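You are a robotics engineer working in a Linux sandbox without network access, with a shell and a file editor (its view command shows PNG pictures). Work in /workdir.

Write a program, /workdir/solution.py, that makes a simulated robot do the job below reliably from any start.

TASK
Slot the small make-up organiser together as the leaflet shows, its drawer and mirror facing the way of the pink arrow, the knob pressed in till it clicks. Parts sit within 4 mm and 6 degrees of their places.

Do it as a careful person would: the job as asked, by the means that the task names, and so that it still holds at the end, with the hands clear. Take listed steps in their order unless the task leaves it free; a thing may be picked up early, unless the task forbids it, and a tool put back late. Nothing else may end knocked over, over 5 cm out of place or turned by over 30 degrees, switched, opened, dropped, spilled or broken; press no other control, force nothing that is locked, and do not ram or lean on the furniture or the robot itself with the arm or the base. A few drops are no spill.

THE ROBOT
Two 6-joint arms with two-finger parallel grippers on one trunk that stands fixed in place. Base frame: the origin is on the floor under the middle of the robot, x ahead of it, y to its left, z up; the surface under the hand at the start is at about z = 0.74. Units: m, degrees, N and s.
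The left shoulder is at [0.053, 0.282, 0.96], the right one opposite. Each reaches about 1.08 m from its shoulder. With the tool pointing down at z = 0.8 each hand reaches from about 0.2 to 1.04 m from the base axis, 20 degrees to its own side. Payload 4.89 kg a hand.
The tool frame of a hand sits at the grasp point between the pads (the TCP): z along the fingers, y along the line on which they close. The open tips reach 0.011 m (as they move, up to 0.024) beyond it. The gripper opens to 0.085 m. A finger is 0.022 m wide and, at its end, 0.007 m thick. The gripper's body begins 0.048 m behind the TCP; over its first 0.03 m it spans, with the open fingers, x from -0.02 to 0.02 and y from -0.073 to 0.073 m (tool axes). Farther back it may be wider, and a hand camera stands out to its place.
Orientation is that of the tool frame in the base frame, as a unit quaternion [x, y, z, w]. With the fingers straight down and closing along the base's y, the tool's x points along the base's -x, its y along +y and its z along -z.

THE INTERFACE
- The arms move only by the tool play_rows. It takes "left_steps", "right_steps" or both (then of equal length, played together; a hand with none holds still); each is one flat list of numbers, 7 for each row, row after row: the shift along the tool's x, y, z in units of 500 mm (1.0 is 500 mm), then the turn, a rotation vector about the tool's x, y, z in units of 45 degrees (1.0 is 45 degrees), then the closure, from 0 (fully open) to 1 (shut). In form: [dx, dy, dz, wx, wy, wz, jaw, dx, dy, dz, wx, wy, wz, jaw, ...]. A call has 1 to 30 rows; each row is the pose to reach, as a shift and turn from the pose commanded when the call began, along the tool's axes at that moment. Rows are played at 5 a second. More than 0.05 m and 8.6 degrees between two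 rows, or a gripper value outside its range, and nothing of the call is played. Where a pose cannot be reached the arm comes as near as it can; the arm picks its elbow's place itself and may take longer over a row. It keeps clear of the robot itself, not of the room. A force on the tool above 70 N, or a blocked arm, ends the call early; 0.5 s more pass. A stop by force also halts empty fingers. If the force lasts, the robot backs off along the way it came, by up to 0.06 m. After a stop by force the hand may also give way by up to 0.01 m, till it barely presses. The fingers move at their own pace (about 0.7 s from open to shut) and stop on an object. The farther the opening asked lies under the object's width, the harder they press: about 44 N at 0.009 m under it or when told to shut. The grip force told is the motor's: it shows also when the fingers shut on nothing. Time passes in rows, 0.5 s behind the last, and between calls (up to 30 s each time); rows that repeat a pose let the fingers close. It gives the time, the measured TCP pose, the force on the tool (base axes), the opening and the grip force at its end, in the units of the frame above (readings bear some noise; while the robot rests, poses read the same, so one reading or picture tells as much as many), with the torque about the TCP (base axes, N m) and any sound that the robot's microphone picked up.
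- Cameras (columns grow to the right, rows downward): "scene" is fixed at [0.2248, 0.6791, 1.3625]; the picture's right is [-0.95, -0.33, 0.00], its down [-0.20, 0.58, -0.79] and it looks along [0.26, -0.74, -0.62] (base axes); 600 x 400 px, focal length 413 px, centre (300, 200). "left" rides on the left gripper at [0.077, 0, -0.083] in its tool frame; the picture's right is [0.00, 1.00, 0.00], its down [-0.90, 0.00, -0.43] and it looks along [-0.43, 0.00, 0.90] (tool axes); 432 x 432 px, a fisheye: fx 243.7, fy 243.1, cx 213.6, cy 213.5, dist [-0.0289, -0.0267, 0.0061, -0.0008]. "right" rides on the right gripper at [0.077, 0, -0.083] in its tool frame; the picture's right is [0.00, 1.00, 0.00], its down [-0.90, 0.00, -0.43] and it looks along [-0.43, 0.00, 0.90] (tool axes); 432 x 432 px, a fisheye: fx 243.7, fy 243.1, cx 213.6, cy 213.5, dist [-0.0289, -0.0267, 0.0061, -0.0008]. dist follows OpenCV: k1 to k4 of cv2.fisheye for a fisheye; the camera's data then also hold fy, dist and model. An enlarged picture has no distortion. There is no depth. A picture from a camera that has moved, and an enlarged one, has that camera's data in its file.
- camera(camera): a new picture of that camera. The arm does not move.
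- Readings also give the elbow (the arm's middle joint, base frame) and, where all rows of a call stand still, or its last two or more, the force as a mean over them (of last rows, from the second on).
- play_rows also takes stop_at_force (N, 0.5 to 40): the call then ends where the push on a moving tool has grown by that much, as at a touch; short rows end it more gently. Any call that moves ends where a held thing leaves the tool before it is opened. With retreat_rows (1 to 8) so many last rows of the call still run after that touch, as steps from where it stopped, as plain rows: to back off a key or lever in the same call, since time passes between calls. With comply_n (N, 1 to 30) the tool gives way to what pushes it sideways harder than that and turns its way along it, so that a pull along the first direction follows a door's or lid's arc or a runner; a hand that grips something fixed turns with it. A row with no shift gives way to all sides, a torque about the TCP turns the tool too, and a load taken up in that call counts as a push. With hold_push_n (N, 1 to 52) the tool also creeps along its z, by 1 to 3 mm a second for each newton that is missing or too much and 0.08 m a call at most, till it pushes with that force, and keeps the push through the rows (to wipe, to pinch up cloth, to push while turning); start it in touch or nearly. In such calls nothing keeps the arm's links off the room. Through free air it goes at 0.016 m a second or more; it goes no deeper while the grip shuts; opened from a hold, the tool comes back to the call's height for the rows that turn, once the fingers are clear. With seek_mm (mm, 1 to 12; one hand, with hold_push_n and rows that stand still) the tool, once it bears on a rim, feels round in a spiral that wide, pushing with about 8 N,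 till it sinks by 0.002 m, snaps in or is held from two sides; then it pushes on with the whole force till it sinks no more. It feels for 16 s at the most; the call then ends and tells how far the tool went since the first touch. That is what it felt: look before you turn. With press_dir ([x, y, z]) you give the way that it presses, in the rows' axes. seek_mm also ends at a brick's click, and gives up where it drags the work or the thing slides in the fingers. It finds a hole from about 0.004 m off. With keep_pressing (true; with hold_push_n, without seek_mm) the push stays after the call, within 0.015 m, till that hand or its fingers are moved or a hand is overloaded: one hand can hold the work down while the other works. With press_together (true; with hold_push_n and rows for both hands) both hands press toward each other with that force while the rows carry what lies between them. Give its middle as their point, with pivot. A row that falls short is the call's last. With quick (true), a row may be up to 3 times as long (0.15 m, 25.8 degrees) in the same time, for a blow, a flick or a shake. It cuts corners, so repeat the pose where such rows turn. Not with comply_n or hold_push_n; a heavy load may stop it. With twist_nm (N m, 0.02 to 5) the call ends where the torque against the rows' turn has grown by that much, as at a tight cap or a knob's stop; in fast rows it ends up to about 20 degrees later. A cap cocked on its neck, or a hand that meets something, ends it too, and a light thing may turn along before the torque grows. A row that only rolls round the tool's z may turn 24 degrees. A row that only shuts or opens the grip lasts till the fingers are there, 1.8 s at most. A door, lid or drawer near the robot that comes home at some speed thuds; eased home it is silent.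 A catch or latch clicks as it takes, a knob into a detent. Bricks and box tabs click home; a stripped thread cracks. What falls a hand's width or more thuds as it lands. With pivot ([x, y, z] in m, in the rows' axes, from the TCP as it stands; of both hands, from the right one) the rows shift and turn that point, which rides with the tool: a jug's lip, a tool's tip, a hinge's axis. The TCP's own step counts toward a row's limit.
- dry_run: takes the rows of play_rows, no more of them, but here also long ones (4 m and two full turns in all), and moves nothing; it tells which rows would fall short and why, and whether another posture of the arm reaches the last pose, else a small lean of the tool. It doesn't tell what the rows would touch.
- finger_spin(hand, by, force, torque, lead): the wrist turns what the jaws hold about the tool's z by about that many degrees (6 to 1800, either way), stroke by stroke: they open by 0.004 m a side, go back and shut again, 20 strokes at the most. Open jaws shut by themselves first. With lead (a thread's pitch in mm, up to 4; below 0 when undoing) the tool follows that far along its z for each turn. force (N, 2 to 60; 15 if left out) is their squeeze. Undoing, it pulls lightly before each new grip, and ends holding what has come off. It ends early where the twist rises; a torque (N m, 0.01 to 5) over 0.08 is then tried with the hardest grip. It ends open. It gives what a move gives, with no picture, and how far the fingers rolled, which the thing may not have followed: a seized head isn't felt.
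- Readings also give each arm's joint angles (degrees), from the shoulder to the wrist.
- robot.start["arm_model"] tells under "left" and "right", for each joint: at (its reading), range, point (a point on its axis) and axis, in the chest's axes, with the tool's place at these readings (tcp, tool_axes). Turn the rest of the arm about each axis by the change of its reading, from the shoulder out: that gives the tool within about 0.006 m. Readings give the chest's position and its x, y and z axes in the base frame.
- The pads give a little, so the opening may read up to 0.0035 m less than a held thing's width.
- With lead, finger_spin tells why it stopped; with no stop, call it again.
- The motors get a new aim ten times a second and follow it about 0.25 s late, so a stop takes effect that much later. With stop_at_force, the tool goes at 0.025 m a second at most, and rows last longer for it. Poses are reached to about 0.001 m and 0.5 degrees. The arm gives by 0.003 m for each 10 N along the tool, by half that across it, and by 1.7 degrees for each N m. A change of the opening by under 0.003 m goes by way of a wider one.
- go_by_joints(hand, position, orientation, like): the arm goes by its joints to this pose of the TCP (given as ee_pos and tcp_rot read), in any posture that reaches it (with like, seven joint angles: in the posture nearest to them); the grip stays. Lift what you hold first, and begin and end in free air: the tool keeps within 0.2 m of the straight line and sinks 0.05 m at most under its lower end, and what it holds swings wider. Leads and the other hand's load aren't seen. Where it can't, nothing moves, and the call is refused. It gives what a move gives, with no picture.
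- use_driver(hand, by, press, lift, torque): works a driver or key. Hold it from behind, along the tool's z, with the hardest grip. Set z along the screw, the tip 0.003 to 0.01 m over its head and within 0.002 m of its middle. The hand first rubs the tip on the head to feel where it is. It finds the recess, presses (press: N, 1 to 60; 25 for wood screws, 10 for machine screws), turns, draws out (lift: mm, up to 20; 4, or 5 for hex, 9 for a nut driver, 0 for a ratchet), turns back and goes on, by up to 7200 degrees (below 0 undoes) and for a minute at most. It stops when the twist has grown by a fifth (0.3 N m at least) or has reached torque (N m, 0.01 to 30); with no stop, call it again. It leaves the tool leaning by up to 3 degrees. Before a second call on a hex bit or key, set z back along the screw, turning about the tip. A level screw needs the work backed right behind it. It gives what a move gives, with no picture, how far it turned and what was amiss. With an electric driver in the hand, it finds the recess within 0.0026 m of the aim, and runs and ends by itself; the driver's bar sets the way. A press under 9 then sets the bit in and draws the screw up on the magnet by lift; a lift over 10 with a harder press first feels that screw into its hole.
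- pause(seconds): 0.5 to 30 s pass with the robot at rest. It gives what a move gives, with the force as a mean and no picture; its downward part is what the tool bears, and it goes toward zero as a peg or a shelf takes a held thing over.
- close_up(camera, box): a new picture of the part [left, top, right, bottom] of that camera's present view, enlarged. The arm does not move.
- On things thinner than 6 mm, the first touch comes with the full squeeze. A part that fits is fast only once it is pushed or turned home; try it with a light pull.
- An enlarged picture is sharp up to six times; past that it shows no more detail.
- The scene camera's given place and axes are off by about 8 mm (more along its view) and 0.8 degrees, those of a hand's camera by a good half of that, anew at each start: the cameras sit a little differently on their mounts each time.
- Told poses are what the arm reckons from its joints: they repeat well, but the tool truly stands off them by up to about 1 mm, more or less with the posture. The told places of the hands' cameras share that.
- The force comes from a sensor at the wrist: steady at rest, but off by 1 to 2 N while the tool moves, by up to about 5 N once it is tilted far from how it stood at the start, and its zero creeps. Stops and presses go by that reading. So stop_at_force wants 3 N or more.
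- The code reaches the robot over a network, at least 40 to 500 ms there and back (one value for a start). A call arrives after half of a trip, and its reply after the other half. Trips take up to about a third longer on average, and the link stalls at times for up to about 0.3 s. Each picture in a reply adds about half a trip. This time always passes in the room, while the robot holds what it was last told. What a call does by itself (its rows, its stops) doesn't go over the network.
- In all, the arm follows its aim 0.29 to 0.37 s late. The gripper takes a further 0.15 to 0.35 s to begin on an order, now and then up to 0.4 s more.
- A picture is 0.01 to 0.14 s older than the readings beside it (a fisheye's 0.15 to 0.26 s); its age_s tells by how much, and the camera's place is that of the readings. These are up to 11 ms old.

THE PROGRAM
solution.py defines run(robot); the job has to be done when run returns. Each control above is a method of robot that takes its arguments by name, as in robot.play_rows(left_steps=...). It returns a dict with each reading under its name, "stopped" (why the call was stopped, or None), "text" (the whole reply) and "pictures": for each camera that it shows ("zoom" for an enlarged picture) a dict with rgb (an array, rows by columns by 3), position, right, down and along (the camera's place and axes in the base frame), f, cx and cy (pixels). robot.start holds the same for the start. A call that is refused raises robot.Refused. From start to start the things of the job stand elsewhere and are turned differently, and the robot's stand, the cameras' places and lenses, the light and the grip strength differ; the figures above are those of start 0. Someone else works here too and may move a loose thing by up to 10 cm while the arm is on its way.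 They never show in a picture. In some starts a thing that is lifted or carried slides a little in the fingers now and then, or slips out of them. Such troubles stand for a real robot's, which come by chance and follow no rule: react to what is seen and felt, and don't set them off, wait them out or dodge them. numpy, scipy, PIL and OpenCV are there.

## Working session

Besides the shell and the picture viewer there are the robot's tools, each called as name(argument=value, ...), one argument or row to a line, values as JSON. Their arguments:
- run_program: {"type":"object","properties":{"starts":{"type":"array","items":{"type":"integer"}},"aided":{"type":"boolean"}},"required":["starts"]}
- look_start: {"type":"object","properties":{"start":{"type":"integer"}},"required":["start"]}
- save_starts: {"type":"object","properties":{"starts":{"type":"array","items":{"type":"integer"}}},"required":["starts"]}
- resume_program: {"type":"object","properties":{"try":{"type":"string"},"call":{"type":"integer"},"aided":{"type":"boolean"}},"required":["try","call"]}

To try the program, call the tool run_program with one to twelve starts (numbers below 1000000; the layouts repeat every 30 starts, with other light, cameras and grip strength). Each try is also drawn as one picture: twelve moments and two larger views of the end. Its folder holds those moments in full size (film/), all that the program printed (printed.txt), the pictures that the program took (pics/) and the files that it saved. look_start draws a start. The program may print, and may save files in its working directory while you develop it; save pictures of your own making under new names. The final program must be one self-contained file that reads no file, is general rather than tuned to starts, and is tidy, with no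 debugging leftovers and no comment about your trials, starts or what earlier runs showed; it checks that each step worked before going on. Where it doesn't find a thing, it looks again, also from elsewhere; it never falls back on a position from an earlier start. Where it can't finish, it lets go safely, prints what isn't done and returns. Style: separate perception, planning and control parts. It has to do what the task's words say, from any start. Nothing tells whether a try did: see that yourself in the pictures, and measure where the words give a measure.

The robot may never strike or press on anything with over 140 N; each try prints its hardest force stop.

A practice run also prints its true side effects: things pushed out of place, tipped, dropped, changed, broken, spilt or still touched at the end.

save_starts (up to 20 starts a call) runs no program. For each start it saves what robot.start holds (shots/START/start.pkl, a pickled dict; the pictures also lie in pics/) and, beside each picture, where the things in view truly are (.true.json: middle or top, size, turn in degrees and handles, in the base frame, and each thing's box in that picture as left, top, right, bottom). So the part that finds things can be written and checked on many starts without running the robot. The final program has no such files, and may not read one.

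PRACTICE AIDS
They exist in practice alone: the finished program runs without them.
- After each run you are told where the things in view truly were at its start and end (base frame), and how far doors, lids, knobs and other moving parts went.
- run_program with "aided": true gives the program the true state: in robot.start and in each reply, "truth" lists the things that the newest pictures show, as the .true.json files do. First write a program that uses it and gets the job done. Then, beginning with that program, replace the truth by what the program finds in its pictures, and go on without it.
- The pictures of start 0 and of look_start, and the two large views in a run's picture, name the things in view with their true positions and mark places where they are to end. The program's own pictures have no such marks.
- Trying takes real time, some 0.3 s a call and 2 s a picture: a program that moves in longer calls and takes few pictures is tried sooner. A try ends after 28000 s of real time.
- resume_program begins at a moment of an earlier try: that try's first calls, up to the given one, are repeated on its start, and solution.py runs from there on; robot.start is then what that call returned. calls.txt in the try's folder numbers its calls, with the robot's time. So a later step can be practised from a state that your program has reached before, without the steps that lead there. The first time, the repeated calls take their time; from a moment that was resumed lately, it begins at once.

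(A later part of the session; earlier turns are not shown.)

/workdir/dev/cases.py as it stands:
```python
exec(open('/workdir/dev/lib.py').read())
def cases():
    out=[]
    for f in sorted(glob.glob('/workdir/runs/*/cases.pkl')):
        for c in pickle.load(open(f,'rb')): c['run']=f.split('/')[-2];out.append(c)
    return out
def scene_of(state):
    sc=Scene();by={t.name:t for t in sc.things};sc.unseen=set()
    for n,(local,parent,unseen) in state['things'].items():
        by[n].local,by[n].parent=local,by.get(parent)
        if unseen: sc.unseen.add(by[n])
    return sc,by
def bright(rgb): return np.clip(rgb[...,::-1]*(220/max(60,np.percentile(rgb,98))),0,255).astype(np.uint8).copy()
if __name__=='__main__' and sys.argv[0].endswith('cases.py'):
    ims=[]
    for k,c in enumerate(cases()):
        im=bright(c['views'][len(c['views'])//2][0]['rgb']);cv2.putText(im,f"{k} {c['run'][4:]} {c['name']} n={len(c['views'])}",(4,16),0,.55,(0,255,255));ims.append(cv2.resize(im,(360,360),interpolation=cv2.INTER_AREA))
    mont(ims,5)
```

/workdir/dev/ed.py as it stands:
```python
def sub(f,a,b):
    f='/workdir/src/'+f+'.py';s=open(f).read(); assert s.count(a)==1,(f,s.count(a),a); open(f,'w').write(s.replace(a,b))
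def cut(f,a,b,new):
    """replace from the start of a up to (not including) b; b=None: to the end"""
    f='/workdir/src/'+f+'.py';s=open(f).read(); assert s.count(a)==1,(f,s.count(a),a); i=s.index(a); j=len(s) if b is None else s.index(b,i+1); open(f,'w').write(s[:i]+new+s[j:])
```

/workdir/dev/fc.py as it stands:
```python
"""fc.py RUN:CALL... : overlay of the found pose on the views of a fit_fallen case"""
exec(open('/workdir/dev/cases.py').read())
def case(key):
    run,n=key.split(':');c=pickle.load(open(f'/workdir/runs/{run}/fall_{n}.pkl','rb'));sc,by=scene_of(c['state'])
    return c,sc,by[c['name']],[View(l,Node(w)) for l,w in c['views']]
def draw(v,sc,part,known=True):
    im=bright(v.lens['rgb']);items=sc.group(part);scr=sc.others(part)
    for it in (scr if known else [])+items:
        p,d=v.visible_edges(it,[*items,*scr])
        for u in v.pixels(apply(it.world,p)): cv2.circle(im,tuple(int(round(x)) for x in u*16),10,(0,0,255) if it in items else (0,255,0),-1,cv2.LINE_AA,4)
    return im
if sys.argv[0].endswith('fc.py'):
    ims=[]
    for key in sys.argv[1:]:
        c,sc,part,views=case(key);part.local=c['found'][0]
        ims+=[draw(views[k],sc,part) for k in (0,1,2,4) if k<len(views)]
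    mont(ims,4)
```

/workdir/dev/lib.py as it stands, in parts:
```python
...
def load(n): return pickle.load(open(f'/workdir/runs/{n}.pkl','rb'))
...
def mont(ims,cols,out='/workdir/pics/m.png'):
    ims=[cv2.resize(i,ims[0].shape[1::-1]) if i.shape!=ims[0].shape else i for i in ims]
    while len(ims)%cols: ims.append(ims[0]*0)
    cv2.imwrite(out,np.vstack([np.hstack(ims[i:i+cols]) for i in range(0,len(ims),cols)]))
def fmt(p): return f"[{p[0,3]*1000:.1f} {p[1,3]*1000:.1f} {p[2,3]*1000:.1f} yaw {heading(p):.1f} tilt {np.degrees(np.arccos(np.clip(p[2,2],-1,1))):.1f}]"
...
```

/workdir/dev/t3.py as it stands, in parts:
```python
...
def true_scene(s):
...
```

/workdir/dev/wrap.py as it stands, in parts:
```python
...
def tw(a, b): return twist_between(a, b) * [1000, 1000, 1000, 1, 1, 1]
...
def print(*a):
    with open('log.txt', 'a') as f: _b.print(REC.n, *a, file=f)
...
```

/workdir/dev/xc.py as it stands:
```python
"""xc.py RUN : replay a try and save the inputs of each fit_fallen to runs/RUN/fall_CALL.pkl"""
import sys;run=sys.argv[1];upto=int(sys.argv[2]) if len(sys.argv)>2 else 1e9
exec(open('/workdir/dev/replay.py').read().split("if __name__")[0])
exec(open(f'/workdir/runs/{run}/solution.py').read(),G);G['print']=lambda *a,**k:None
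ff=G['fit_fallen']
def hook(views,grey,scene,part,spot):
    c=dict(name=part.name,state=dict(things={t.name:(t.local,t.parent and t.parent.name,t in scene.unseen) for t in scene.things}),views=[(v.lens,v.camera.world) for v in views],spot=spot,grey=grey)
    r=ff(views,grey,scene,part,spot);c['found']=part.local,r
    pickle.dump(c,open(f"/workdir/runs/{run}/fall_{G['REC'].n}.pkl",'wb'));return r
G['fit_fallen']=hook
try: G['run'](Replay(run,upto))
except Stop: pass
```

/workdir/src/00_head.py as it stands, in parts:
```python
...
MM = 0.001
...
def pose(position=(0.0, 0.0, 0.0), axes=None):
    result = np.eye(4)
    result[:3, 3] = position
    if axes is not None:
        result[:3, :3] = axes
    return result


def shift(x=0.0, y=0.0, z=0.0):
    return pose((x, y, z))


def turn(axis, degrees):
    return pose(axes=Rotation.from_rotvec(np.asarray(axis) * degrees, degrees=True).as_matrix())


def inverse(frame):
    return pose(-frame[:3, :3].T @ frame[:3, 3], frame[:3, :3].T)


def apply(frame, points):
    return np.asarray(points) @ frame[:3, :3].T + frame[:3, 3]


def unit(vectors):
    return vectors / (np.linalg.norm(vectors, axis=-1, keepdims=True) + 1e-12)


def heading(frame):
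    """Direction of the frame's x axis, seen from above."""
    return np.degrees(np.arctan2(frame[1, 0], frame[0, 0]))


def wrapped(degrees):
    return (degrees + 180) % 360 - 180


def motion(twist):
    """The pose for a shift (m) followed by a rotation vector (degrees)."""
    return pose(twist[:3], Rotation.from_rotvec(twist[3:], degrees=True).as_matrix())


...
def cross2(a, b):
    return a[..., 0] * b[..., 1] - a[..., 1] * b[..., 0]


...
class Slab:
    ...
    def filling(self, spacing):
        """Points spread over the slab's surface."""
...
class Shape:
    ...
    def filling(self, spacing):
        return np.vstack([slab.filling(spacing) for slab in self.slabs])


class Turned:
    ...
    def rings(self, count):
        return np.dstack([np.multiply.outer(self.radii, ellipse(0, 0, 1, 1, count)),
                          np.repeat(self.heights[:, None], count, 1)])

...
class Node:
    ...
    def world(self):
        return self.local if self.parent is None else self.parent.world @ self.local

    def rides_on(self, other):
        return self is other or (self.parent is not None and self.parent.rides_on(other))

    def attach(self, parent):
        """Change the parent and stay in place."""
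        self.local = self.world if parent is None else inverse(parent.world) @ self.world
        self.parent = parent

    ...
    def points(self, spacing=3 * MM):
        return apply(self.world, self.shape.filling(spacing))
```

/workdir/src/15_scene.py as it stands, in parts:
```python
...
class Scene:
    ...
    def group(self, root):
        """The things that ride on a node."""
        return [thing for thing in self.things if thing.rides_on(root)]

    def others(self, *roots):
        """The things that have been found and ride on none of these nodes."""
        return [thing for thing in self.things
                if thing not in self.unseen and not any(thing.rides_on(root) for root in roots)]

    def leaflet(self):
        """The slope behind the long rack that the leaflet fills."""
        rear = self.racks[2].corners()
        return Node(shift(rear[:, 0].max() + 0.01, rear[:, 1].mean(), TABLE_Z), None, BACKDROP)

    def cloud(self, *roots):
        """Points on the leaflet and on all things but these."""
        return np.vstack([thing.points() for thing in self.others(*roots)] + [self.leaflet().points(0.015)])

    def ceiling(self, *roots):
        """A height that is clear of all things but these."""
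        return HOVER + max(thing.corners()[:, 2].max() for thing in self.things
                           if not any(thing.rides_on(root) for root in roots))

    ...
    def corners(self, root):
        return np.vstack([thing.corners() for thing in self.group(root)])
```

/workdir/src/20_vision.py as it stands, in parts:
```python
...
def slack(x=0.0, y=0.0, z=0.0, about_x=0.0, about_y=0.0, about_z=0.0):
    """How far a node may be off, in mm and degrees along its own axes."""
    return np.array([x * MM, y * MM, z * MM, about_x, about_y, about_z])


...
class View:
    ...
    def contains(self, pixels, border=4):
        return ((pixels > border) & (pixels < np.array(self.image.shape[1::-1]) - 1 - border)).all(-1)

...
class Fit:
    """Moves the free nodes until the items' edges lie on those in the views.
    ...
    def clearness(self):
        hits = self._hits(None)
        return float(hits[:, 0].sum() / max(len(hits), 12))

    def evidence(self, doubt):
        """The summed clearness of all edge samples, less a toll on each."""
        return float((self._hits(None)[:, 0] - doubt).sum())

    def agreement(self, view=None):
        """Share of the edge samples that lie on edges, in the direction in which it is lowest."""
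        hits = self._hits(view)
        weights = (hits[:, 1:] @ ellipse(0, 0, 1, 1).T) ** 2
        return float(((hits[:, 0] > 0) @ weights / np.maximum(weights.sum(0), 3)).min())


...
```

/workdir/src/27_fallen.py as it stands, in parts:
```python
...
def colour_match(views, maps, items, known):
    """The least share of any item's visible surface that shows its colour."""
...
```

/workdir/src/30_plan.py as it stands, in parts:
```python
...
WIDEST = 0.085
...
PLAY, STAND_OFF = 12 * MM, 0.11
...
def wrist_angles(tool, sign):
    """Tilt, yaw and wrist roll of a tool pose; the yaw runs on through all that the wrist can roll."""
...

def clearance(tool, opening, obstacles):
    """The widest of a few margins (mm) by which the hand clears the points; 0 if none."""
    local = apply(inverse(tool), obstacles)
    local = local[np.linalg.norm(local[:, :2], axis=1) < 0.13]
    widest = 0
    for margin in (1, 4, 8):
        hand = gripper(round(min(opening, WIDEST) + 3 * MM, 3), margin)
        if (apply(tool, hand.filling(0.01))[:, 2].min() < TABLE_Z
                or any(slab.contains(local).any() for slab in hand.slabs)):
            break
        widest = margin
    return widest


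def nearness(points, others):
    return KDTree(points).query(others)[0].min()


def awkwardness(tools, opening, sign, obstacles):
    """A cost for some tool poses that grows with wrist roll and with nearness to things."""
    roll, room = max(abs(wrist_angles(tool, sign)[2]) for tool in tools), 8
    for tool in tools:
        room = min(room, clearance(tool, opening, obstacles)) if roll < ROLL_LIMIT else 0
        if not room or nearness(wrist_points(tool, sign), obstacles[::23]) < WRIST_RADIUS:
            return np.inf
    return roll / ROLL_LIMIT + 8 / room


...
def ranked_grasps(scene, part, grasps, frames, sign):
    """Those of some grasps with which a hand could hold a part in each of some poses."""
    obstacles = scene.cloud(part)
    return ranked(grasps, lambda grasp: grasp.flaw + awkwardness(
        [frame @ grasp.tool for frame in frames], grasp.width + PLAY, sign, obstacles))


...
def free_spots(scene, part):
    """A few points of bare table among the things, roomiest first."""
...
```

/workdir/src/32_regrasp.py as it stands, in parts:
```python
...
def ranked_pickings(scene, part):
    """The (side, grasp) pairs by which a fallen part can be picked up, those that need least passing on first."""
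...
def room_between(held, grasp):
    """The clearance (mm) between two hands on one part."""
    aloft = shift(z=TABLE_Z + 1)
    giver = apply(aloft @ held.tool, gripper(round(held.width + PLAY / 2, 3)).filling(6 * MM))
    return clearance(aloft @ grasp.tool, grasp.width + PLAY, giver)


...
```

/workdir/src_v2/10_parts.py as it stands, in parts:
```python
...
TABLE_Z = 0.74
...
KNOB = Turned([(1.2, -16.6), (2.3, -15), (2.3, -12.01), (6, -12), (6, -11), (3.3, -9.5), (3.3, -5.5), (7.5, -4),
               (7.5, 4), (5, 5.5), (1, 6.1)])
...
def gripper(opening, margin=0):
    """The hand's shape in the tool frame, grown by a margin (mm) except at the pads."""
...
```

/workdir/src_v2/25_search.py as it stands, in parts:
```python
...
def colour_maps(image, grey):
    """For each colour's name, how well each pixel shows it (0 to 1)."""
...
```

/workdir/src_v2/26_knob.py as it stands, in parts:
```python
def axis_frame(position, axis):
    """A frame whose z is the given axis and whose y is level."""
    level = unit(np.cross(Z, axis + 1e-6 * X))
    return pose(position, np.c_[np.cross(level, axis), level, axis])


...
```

View /workdir/pics/m.png

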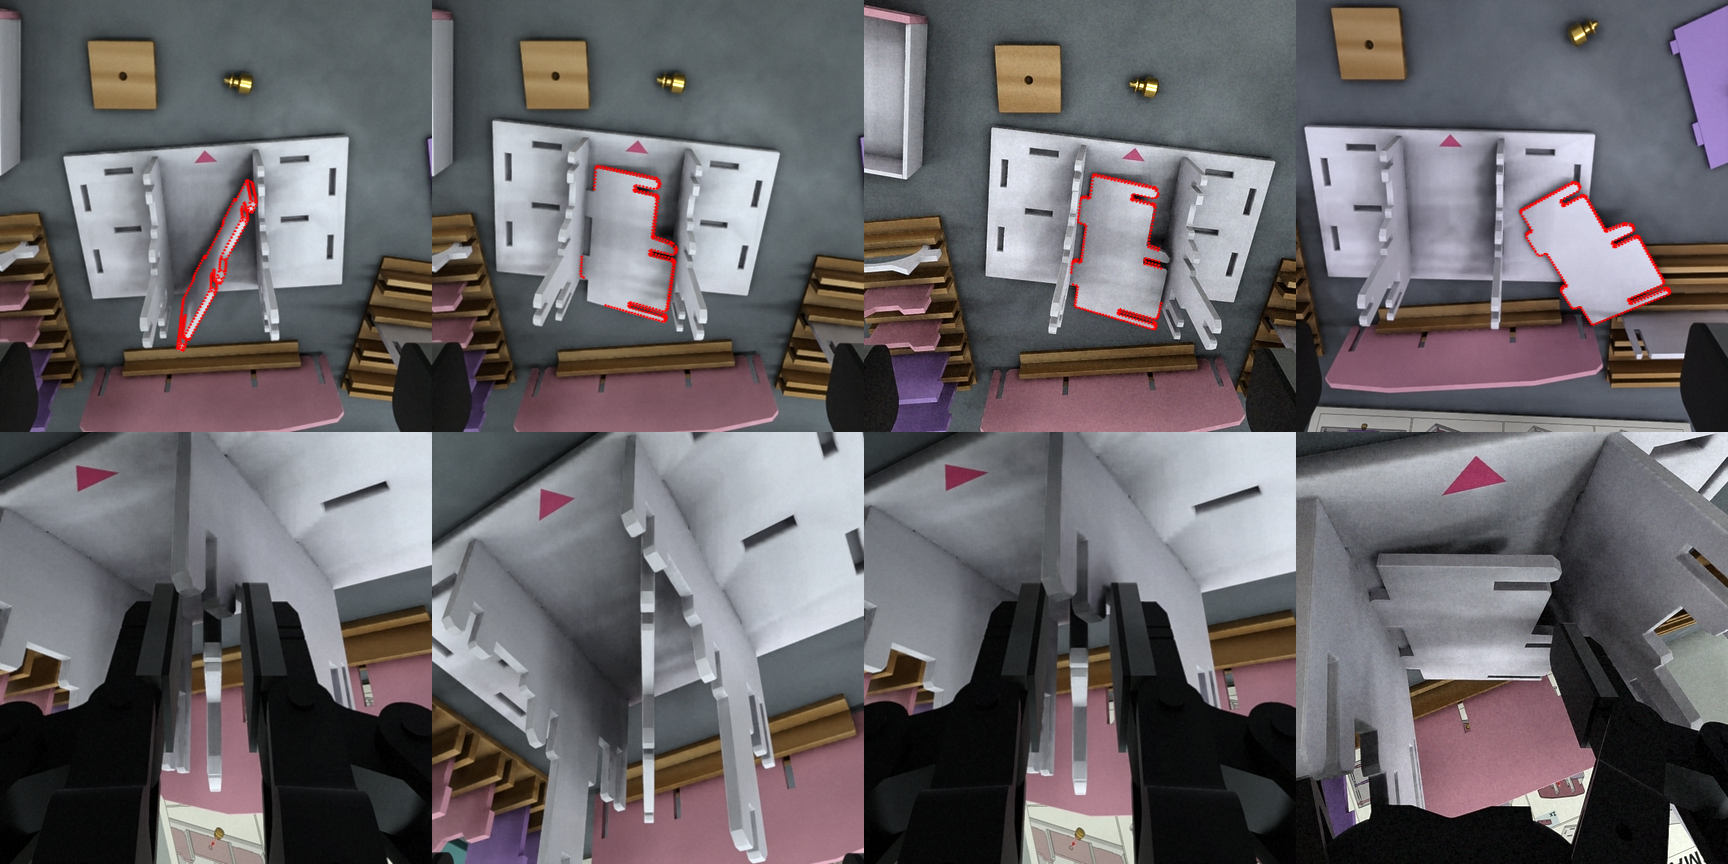

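```bash
cd /workdir && python3 -c "import mujoco" 2>&1 | tail -1; python3 -c "import pybullet" 2>&1 | tail -1; ls runs/017*/fall_* | tr '\n' ' '; cat > dev/h1.py <<'E'
import sys;args=sys.argv[1:];sys.argv=['x']
exec(open('/workdir/dev/fc.py').read())
for key in args:
    c,sc,part,views=case(key);items,known=sc.group(part),[*sc.others(part),sc.leaflet()]
    maps=[colour_maps(v.image,c['grey']) for v in views];middle=pose((part.shape.low+part.shape.high)/2)
    def settle(start,reaches):
        part.local=start;fit=Fit(views,items,{part:slack(5,5,5,6,6,6)},known,reaches)
        return fit.evidence(.25),part.local,fit.agreement(),fit.clearness()
    for reaches in ((4,2.5,1.5,1.5),(8,6,4,2.5,1.5)):
        best=settle(c['found'][0],(1.5,));rng=np.random.default_rng(0);t=time.time();H=[round(best[0])]
        for k in range(30):
            tr=settle(best[1]@middle@motion(rng.normal(size=6)*slack(3,3,3,3,3,3))@inverse(middle),reaches)
            if tr[0]>best[0]:
                if tr[0]>best[0]+15: H.append((k,round(tr[0])))
                best=tr
        part.local=best[1]
        print(key,H,np.round(best[2:],2),'col %.2f'%colour_match(views,maps,items,known),tw(c['found'][0],best[1]).round(1),'%.0fs'%(time.time()-t),flush=True)
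E
export OMP_NUM_THREADS=1; (python3 dev/h1.py 017_start5:{183,231,247,128} > /tmp/c.txt 2>&1 & python3 dev/h1.py 017_start3:{114,186,248,333} 017_start7:176 > /tmp/d.txt 2>&1; wait); cat /tmp/c.txt /tmp/d.txt
```

```text
ModuleNotFoundError: No module named 'pybullet'
runs/017_start3/fall_114.pkl runs/017_start3/fall_186.pkl runs/017_start3/fall_248.pkl runs/017_start3/fall_275.pkl runs/017_start3/fall_303.pkl runs/017_start3/fall_333.pkl runs/017_start5/fall_128.pkl runs/017_start5/fall_183.pkl runs/017_start5/fall_199.pkl runs/017_start5/fall_215.pkl runs/017_start5/fall_231.pkl runs/017_start5/fall_247.pkl runs/017_start5/fall_270.pkl runs/017_start5/fall_284.pkl runs/017_start5/fall_299.pkl runs/017_start5/fall_315.pkl runs/017_start6/fall_168.pkl 017_start5:183 [222] [0.5  0.42] col 0.34 [ 0.8  5.7  0.1  4.7 -0.4  1.3] 10s
017_start5:183 [222, (10, 392), (12, 527)] [0.8  0.69] col 0.35 [  0.3 -16.4   1.6 -12.   -0.2   0.4] 13s
017_start5:231 [135, (0, 170), (3, 265), (5, 287)] [0.68 0.55] col 0.45 [-0.4 12.7  1.3 11.  -0.6  4. ] 10s
017_start5:231 [135, (0, 182), (3, 288)] [0.68 0.56] col 0.45 [-0.9 12.9  0.9 10.9  0.   4. ] 15s
017_start5:247 [192] [0.54 0.52] col 0.06 [-9.4  0.1  0.  -1.3  0.4 -0.3] 11s
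017_start5:247 [192] [0.63 0.55] col 0.10 [-4.7  0.1 -0.  -0.   0.2 -0.1] 13s
017_start5:128 [1007] [0.8  0.71] col 0.74 [ 0. -0.  0. -0. -0.  0.] 13s
017_start5:128 [1007] [0.8  0.71] col 0.74 [-0.  0. -0.  0.  0. -0.] 19s
017_start3:114 [454, (0, 880)] [0.85 0.73] col 0.74 [ 2.6  2.8  2.1  2.5 -2.4  0. ] 12s
017_start3:114 [454, (0, 874)] [0.85 0.73] col 0.74 [ 2.6  2.8  2.1  2.5 -2.4  0. ] 17s
017_start3:186 [409, (0, 798)] [0.81 0.67] col 0.44 [-0.1 -3.1  0.2 -1.1  0.1  2.3] 17s
017_start3:186 [409, (0, 793)] [0.82 0.67] col 0.44 [-0.1 -3.2  0.2 -1.1  0.1  2.2] 23s
017_start3:248 [387] [0.65 0.53] col 0.40 [ 0.2  0.   0.   0.1 -0.1  0.1] 10s
017_start3:248 [387, (19, 414)] [0.68 0.55] col 0.41 [ 2.1  0.1  0.  -0.2  0.1  0. ] 15s
017_start3:333 [373, (3, 405)] [0.65 0.65] col 0.67 [ 0.3  0.3 -0.2  0.1 -0.1 -0.1] 10s
017_start3:333 [373] [0.61 0.63] col 0.66 [-0.   0.1 -0.1  0.2 -0.1 -0. ] 8s
Traceback (most recent call last):
  File "/workdir/dev/h1.py", line 4, in <module>
    c,sc,part,views=case(key);items,known=sc.group(part),[*sc.others(part),sc.leaflet()]
                    ~~~~^^^^^
  File "<string>", line 4, in case
FileNotFoundError: [Errno 2] No such file or directory: '/workdir/runs/017_start7/fall_176.pkl'
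```

```bash
cd /workdir && python3 -c "import mujoco;print(mujoco.__version__)"; cat /tmp/b.txt | tail -3; ps aux | grep xc.py | head -3; ls runs/017_start7/fall* runs/017_start5/fall_[34]*; nproc; free -g | head -2
```

```text
3.10.0
agent     5258  0.0  0.0   4320  2620 ?        S    15:59   0:00 grep xc.py
runs/017_start5/fall_315.pkl
runs/017_start5/fall_334.pkl
runs/017_start5/fall_351.pkl
2
               total        used        free      shared  buff/cache   available
Mem:               3           0           2           0           0           3ls: cannot access 'runs/017_start7/fall*': No such file or directory
```

```bash
cd /workdir && cat > dev/sim.py <<'E'
"""my own drop sampler, from my own shape models: resting poses of parts let go on their way"""
import sys;args=sys.argv[1:];sys.argv=['x']
exec(open('/workdir/dev/t3.py').read().split("if __name__=='__main__':\n  for")[0])
import mujoco
def pieces(P):
    """split a polygon into vertical trapezoids"""
    P=np.asarray(P);E=list(zip(P,np.roll(P,-1,0)))
    if (cross2(np.roll(P,-1,0)-P,np.roll(P,-2,0)-np.roll(P,-1,0))>=-1e-12).all(): return [P]
    xs=np.unique(P[:,0].round(6));out=[]
    for a,b in zip(xs,xs[1:]):
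        m=(a+b)/2;L=sorted([[p[1]+(q[1]-p[1])*(x-p[0])/(q[0]-p[0]) for x in (m,a,b)] for p,q in E if min(p[0],q[0])<m<max(p[0],q[0])])
        if b-a>.0003: out+=[np.array([(a,l[1]),(b,l[2]),(b,h[2]),(a,h[1])]) for l,h in zip(L[::2],L[1::2])]
    return out
def hulls(shape):
    if shape is KNOB: return [KNOB.rings(10)[7:].reshape(-1,3),KNOB.rings(10)[3:7].reshape(-1,3)]
    return [apply(s.frame,np.vstack([np.c_[p,np.full(len(p),z)] for z in (-s.half,s.half)])) for s in shape.slabs for p in pieces(s.loops[0])]
def settle(sc,part,vel=np.zeros(6)):
    A=[];W=[];B=[]
    for t in sc.things:
        own=t.rides_on(part)
        if not own and np.linalg.norm(t.world[:2,3]-part.world[:2,3])>.35: continue
        for h in hulls(t.shape):
            v=apply(inverse(part.world)@t.world if own else t.world,h);A.append(f'<mesh name="m{len(A)}" vertex="{" ".join("%.6f"%x for x in v.ravel())}"/>');(B if own else W).append(f'<geom type="mesh" mesh="m{len(A)-1}"/>')
    q=Rotation.from_matrix(part.world[:3,:3]).as_quat()[[3,0,1,2]]
    m=mujoco.MjModel.from_xml_string(f'<mujoco><option timestep="0.001" cone="elliptic"/><default><geom friction="0.6" solref="0.004 1" density="550"/></default><asset>{"".join(A)}</asset><worldbody><geom type="plane" pos="0 0 .74" size="2 2 .1"/><geom type="box" pos=".72 0 .87" size=".004 .18 .14" euler="0 25 0"/>{"".join(W)}<body pos="{" ".join(map(str,part.world[:3,3]))}" quat="{" ".join(map(str,q))}"><freejoint/>{"".join(B)}</body></worldbody></mujoco>')
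    d=mujoco.MjData(m);d.qvel[:]=vel
    for _ in range(1800): mujoco.mj_step(m,d)
    part.local=pose(d.qpos[:3],Rotation.from_quat(d.qpos[[4,5,6,3]]).as_matrix())
def staged(s,k):
    sc=true_scene(s);sc.knob.local=axis_frame(next(free_spots(sc,sc.knob))+.0075*Z,X)
    for p in sc.parts[:k]: p.parent,p.local=sc.floor,p.goal
    part=sc.parts[k];part.attach(None);return sc,part
if args[:1]==['make']:
    rng=np.random.default_rng(0);out=[]
    for n in range(120):
        s=int(rng.integers(30));k=[0,1,2,3,4,5,6,7,8,9,11,12][n%12];sc,part=staged(s,k);a,b=part.world,sc.floor.world@part.goal;u=np.clip(rng.uniform(-.1,1.05),0,1)
        part.local=pose(a[:3,3]*(1-u)+b[:3,3]*u)@turn(Z,heading(a)+u*wrapped(heading(b)-heading(a)))
        part.local=shift(*rng.normal(size=2)*.002,sc.ceiling(part)-sc.corners(part)[:,2].min())@part.local;top=part.world
        settle(sc,part,np.r_[unit((b-a)[:3,3]*(1,1,0))*.15*(0<u<1),rng.normal(size=3)*.5]);out.append((s,k,part.local))
        print(n,s,part.name,round(u,2),fmt(part.world),'moved %.0f'%(1e3*np.linalg.norm((apply(top,part.shape.corners).mean(0)-part.corners().mean(0))[:2])),flush=True)
    pickle.dump(out,open('/workdir/dev/drops.pkl','wb'))
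E
export OMP_NUM_THREADS=1; time python3 dev/sim.py make > /tmp/c.txt 2>&1; head -26 /tmp/c.txt; awk '{print $NF}' /tmp/c.txt | sort -n | tail -12 | tr '\n' ' '
```

```text
0 25 first tall wall 0.21 [588.3 146.8 801.1 yaw 176.5 tilt 90.0] moved 140
1 19 second tall wall 0.74 [544.7 32.9 755.7 yaw -34.7 tilt 64.6] moved 96
2 16 first low side 0.74 [291.2 18.9 755.0 yaw 158.2 tilt 93.0] moved 153
3 1 second low side 0.0 [453.7 239.6 785.2 yaw -87.3 tilt 122.1] moved 59
4 13 first divider 1.0 [484.8 99.5 773.4 yaw 91.6 tilt 85.1] moved 38
5 29 second divider 0.73 [450.6 -103.2 839.5 yaw -118.2 tilt 97.5] moved 51
6 15 first pocket front 0.56 [399.4 7.7 752.5 yaw -178.1 tilt 90.0] moved 41
7 10 second pocket front 0.16 [432.8 -163.2 752.2 yaw -49.1 tilt 29.8] moved 41
8 23 back 0.0 [579.7 -107.1 743.7 yaw -89.1 tilt 29.2] moved 46
9 26 drawer 0.0 [414.1 -310.9 740.0 yaw -74.2 tilt 0.0] moved 1
10 27 cover 0.13 [322.8 184.1 745.5 yaw -165.7 tilt 5.3] moved 16
11 20 mirror 0.41 [497.0 -80.6 830.3 yaw -66.0 tilt 80.0] moved 27
12 25 first tall wall 0.47 [459.3 90.9 752.5 yaw -22.3 tilt 90.0] moved 142
13 22 second tall wall 0.97 [443.9 79.1 758.3 yaw 0.0 tilt 26.5] moved 58
14 3 first low side 1.0 [413.4 -111.3 757.5 yaw 5.7 tilt 44.4] moved 24
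15 25 second low side 0.45 [494.5 202.6 768.9 yaw -79.4 tilt 93.6] moved 45
16 19 first divider 0.97 [560.1 59.6 774.7 yaw -93.9 tilt 84.8] moved 20
17 13 second divider 0.0 [652.5 -171.5 754.5 yaw -91.1 tilt 29.3] moved 5
18 18 first pocket front 0.3 [431.0 -151.4 742.5 yaw 162.9 tilt 90.0] moved 99
19 2 second pocket front 0.92 [312.7 -67.4 754.8 yaw -134.3 tilt 91.5] moved 36
20 1 back 0.23 [515.1 -14.4 740.3 yaw -86.7 tilt 6.8] moved 35
21 16 drawer 0.54 [370.5 -51.1 795.9 yaw -91.1 tilt 49.5] moved 5
22 28 cover 0.85 [404.5 19.2 831.4 yaw 24.4 tilt 114.6] moved 27
23 1 mirror 0.65 [419.8 -93.8 867.9 yaw -113.9 tilt 111.1] moved 12
24 12 first tall wall 0.34 [474.2 72.7 752.5 yaw 25.4 tilt 90.0] moved 164
25 1 second tall wall 0.21 [550.6 74.6 803.3 yaw 176.5 tilt 90.0] moved 159
114 127 131 135 137 140 142 146 152 153 159 164 
real	0m16.608s
user	0m15.346s
sys	0m0.277s
```

```bash
cd /workdir && python3 - <<'E'
exec(open('dev/ed.py').read())
cut('30_plan','def clearance(','def nearness(','''def clearance(tool, width, obstacles):
    """The widest of a few margins (mm) by which the hand clears the points while it shuts on a width; 0 if none."""
    local = apply(inverse(tool), obstacles)
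    local = local[(np.abs(local[:, 1]) < 0.1) & (local[:, 2] < 0.03) & (np.abs(local[:, 0]) < 0.12)]
    widest = 0
    for margin in (1, 4, 8):
        for opening in (min(width + PLAY, WIDEST) + 3 * MM, width):
            hand = gripper(round(opening, 3), margin)
            if (apply(tool, hand.filling(0.01))[:, 2].min() < TABLE_Z
                    or any(slab.contains(local).any() for slab in hand.slabs)):
                return widest
        widest = margin
    return widest


''')
sub('30_plan','def awkwardness(tools, opening, sign','def awkwardness(tools, width, sign')
sub('30_plan','clearance(tool, opening, obstacles)) if','clearance(tool, width, obstacles)) if')
for f in ('30_plan','32_regrasp'):
    p=f'/workdir/src/{f}.py';s=open(p).read();print(s.count('width + PLAY, sign'));s=s.replace('width + PLAY, sign','width, sign').replace('grasp.width + PLAY, giver','grasp.width, giver');open(p,'w').write(s)
E
cat > dev/cov.py <<'E'
exec(open('/workdir/dev/sim.py').read())
D=pickle.load(open('/workdir/dev/drops.pkl','rb'));_ag=all_grasps;_c={}
def all_grasps(sc,p):
    if p.shape not in _c: _c[p.shape]=_ag(sc,p)
    return _c[p.shape]
for n in map(int,args):
    s,k,P=D[n];sc,part=staged(s,k);part.local=P;all_grasps(sc,part);t=time.time();R=list(itertools.islice(ranked_pickings(sc,part),40))
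    if not R: print(n,part.name,'NONE',fmt(P),'%.0fs'%(time.time()-t),flush=True);continue
    sg,g=R[0];T=P@g.tool
    print(n,part.name,len(R),'w%.0f f%.1f lean %.0f'%(g.width*1e3,g.flaw,np.linalg.norm(wrist_angles(T,sg)[0])),'clear',clearance(T,g.width,sc.cloud(part)),'%.0fs'%(time.time()-t),flush=True)
E
export OMP_NUM_THREADS=1; python3 -m cProfile -s cumtime dev/cov.py 0 1 2 3 | head -40 | cut -c1-150
```

```text
4
1
0 first tall wall 40 w5 f3.1 lean 62 clear 4 8s
1 second tall wall 40 w5 f4.3 lean 65 clear 8 6s
2 first low side 40 w78 f2.6 lean 23 clear 8 6s
3 second low side 40 w78 f4.5 lean 35 clear 8 8s
         9939344 function calls (9922507 primitive calls) in 30.335 seconds

   Ordered by: cumulative time

   ncalls  tottime  percall  cumtime  percall filename:lineno(function)
    523/1    0.048    0.000   30.337   30.337 {built-in method builtins.exec}
        1    0.001    0.001   30.337   30.337 cov.py:1(<module>)
        4    0.001    0.000   28.670    7.167 <string>:1339(ranked_pickings)
       12    0.019    0.002   28.646    2.387 <string>:1185(ranked)
     3972    0.033    0.000   25.473    0.006 <string>:1170(awkwardness)
     4862    1.436    0.000   22.657    0.005 <string>:1151(clearance)
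     8280    0.072    0.000   17.549    0.002 <string>:1344(cost)
    17786    0.043    0.000   17.141    0.001 {built-in method builtins.any}
   192935    0.147    0.000   17.102    0.000 <string>:1160(<genexpr>)
   175610    4.460    0.000   16.606    0.000 <string>:127(contains)
        8    0.005    0.001   11.097    1.387 <string>:1332(ranked_placing_grasps)
        8    0.000    0.000   11.091    1.386 <string>:1203(ranked_grasps)
     1536    0.013    0.000   11.076    0.007 <string>:1206(<lambda>)
   221309    6.561    0.000    6.590    0.000 <string>:46(apply)
   635622    5.905    0.000    5.905    0.000 {method 'reduce' of 'numpy.ufunc' objects}
   175610    0.086    0.000    5.147    0.000 {method 'all' of 'numpy.ndarray' objects}
   180506    0.052    0.000    5.072    0.000 _methods.py:66(_all)
    17128    0.322    0.000    3.396    0.000 <string>:1106(wrist_angles)
   176682    1.806    0.000    2.719    0.000 <string>:120(covers)
    37258    0.568    0.000    1.821    0.000 numeric.py:1556(cross)
    15050    0.009    0.000    1.745    0.000 {built-in method builtins.max}
    12816    0.012    0.000    1.736    0.000 <string>:1172(<genexpr>)
    19568    0.352    0.000    1.716    0.000 <string>:1090(wrist_axes)
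       75    0.007    0.000    1.684    0.022 __init__.py:1(<module>)
     2440    0.022    0.000    1.581    0.001 <string>:1166(nearness)
     2448    1.311    0.001    1.382    0.001 _kdtree.py:363(query)
   180554    0.697    0.000    1.333    0.000 <string>:42(inverse)
   111774    0.302    0.000    1.133    0.000 numeric.py:1482(moveaxis)
   211068    0.271    0.000    0.761    0.000 <string>:26(pose)
     2440    0.066    0.000    0.702    0.000 <string>:1099(wrist_points)
   225740    0.447    0.000    0.693    0.000 numeric.py:1420(normalize_axis_tuple)
```

```bash
cd /workdir && cat > dev/cov.sh <<'E'
cd /workdir; export OMP_NUM_THREADS=1; A=();B=();i=0; for n in "$@"; do if ((i++%2)); then A+=($n); else B+=($n); fi; done
python3 dev/cov.py ${A[@]} > /tmp/c.txt 2>&1 & python3 dev/cov.py ${B[@]} > /tmp/d.txt 2>&1; wait; cat /tmp/c.txt /tmp/d.txt | sort -n > /tmp/cov.txt
E
time bash dev/cov.sh $(seq 0 119); grep NONE /tmp/cov.txt; grep -o 'clear [0-9]' /tmp/cov.txt | sort | uniq -c; cp /tmp/cov.txt /tmp/cov0.txt
```

```text
6 first pocket front NONE [399.4 7.7 752.5 yaw -178.1 tilt 90.0] 1s
16 first divider NONE [560.1 59.6 774.7 yaw -93.9 tilt 84.8] 2s
18 first pocket front NONE [431.0 -151.4 742.5 yaw 162.9 tilt 90.0] 1s
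19 second pocket front NONE [312.7 -67.4 754.8 yaw -134.3 tilt 91.5] 2s
28 first divider NONE [527.2 -41.1 765.4 yaw -5.7 tilt 84.6] 2s
30 first pocket front NONE [461.4 71.2 752.5 yaw -2.6 tilt 90.0] 1s
36 first tall wall NONE [521.0 137.0 743.8 yaw 90.2 tilt 85.4] 3s
39 second low side NONE [399.6 101.0 757.4 yaw -3.0 tilt 45.2] 4s
44 back NONE [492.7 3.6 747.0 yaw -96.6 tilt 75.4] 3s
53 second divider NONE [444.4 -85.0 773.9 yaw 71.5 tilt 85.0] 3s
65 second divider NONE [517.9 -112.4 747.6 yaw -50.0 tilt 77.7] 2s
66 first pocket front NONE [378.8 37.8 752.5 yaw -91.2 tilt 90.0] 1s
78 first pocket front NONE [548.5 -182.6 742.5 yaw -65.4 tilt 90.0] 1s
79 second pocket front NONE [301.8 -121.9 747.7 yaw -82.4 tilt 87.9] 1s
102 first pocket front NONE [420.5 64.2 752.5 yaw -174.3 tilt 90.0] 1s
104 back NONE [560.1 53.6 765.5 yaw -88.8 tilt 90.0] 3s
116 back NONE [475.4 8.4 746.0 yaw -93.9 tilt 73.7] 4s
119 mirror NONE [375.5 -63.6 808.4 yaw -63.9 tilt 62.2] 2s
      5 clear 1
     13 clear 4
     84 clear 8
real	6m51.993s
user	11m47.617s
sys	0m0.791s
```

```bash
cd /workdir && cat > dev/top.py <<'E'
exec(open('/workdir/dev/sim.py').read())
D=pickle.load(open('/workdir/dev/drops.pkl','rb'));ims=[]
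def top(sc,part,extra=None,label=''):
    c=part.corners().mean(0);im=np.zeros((300,300,3),np.uint8)
    A=[(t.points(2*MM),(60,60,255) if t.rides_on(part) else (200,200,200) if t.colour!='wood' else (60,160,200)) for t in sc.things]+([(extra,(0,255,0))] if extra is not None else [])
    P=np.vstack([np.c_[p,np.tile(col,(len(p),1))] for p,col in A])
    for p in P[np.argsort(P[:,2])]:
        cv2.circle(im,(int(150-(p[1]-c[1])*900),int(150-(p[0]-c[0])*900)),1,(p[3:]*min(1,.35+(p[2]-.74)*7)).tolist(),-1)
    cv2.putText(im,label,(4,14),0,.5,(0,255,255));return im
if 'top' in args:
  for n in map(int,args[1:]):
    s,k,P=D[n];sc,part=staged(s,k);part.local=P;ims.append(top(sc,part,None,str(n)))
  mont(ims,6)
E
python3 dev/top.py top $(grep NONE /tmp/cov.txt | cut -d' ' -f1)
```

```text
(no output)
```

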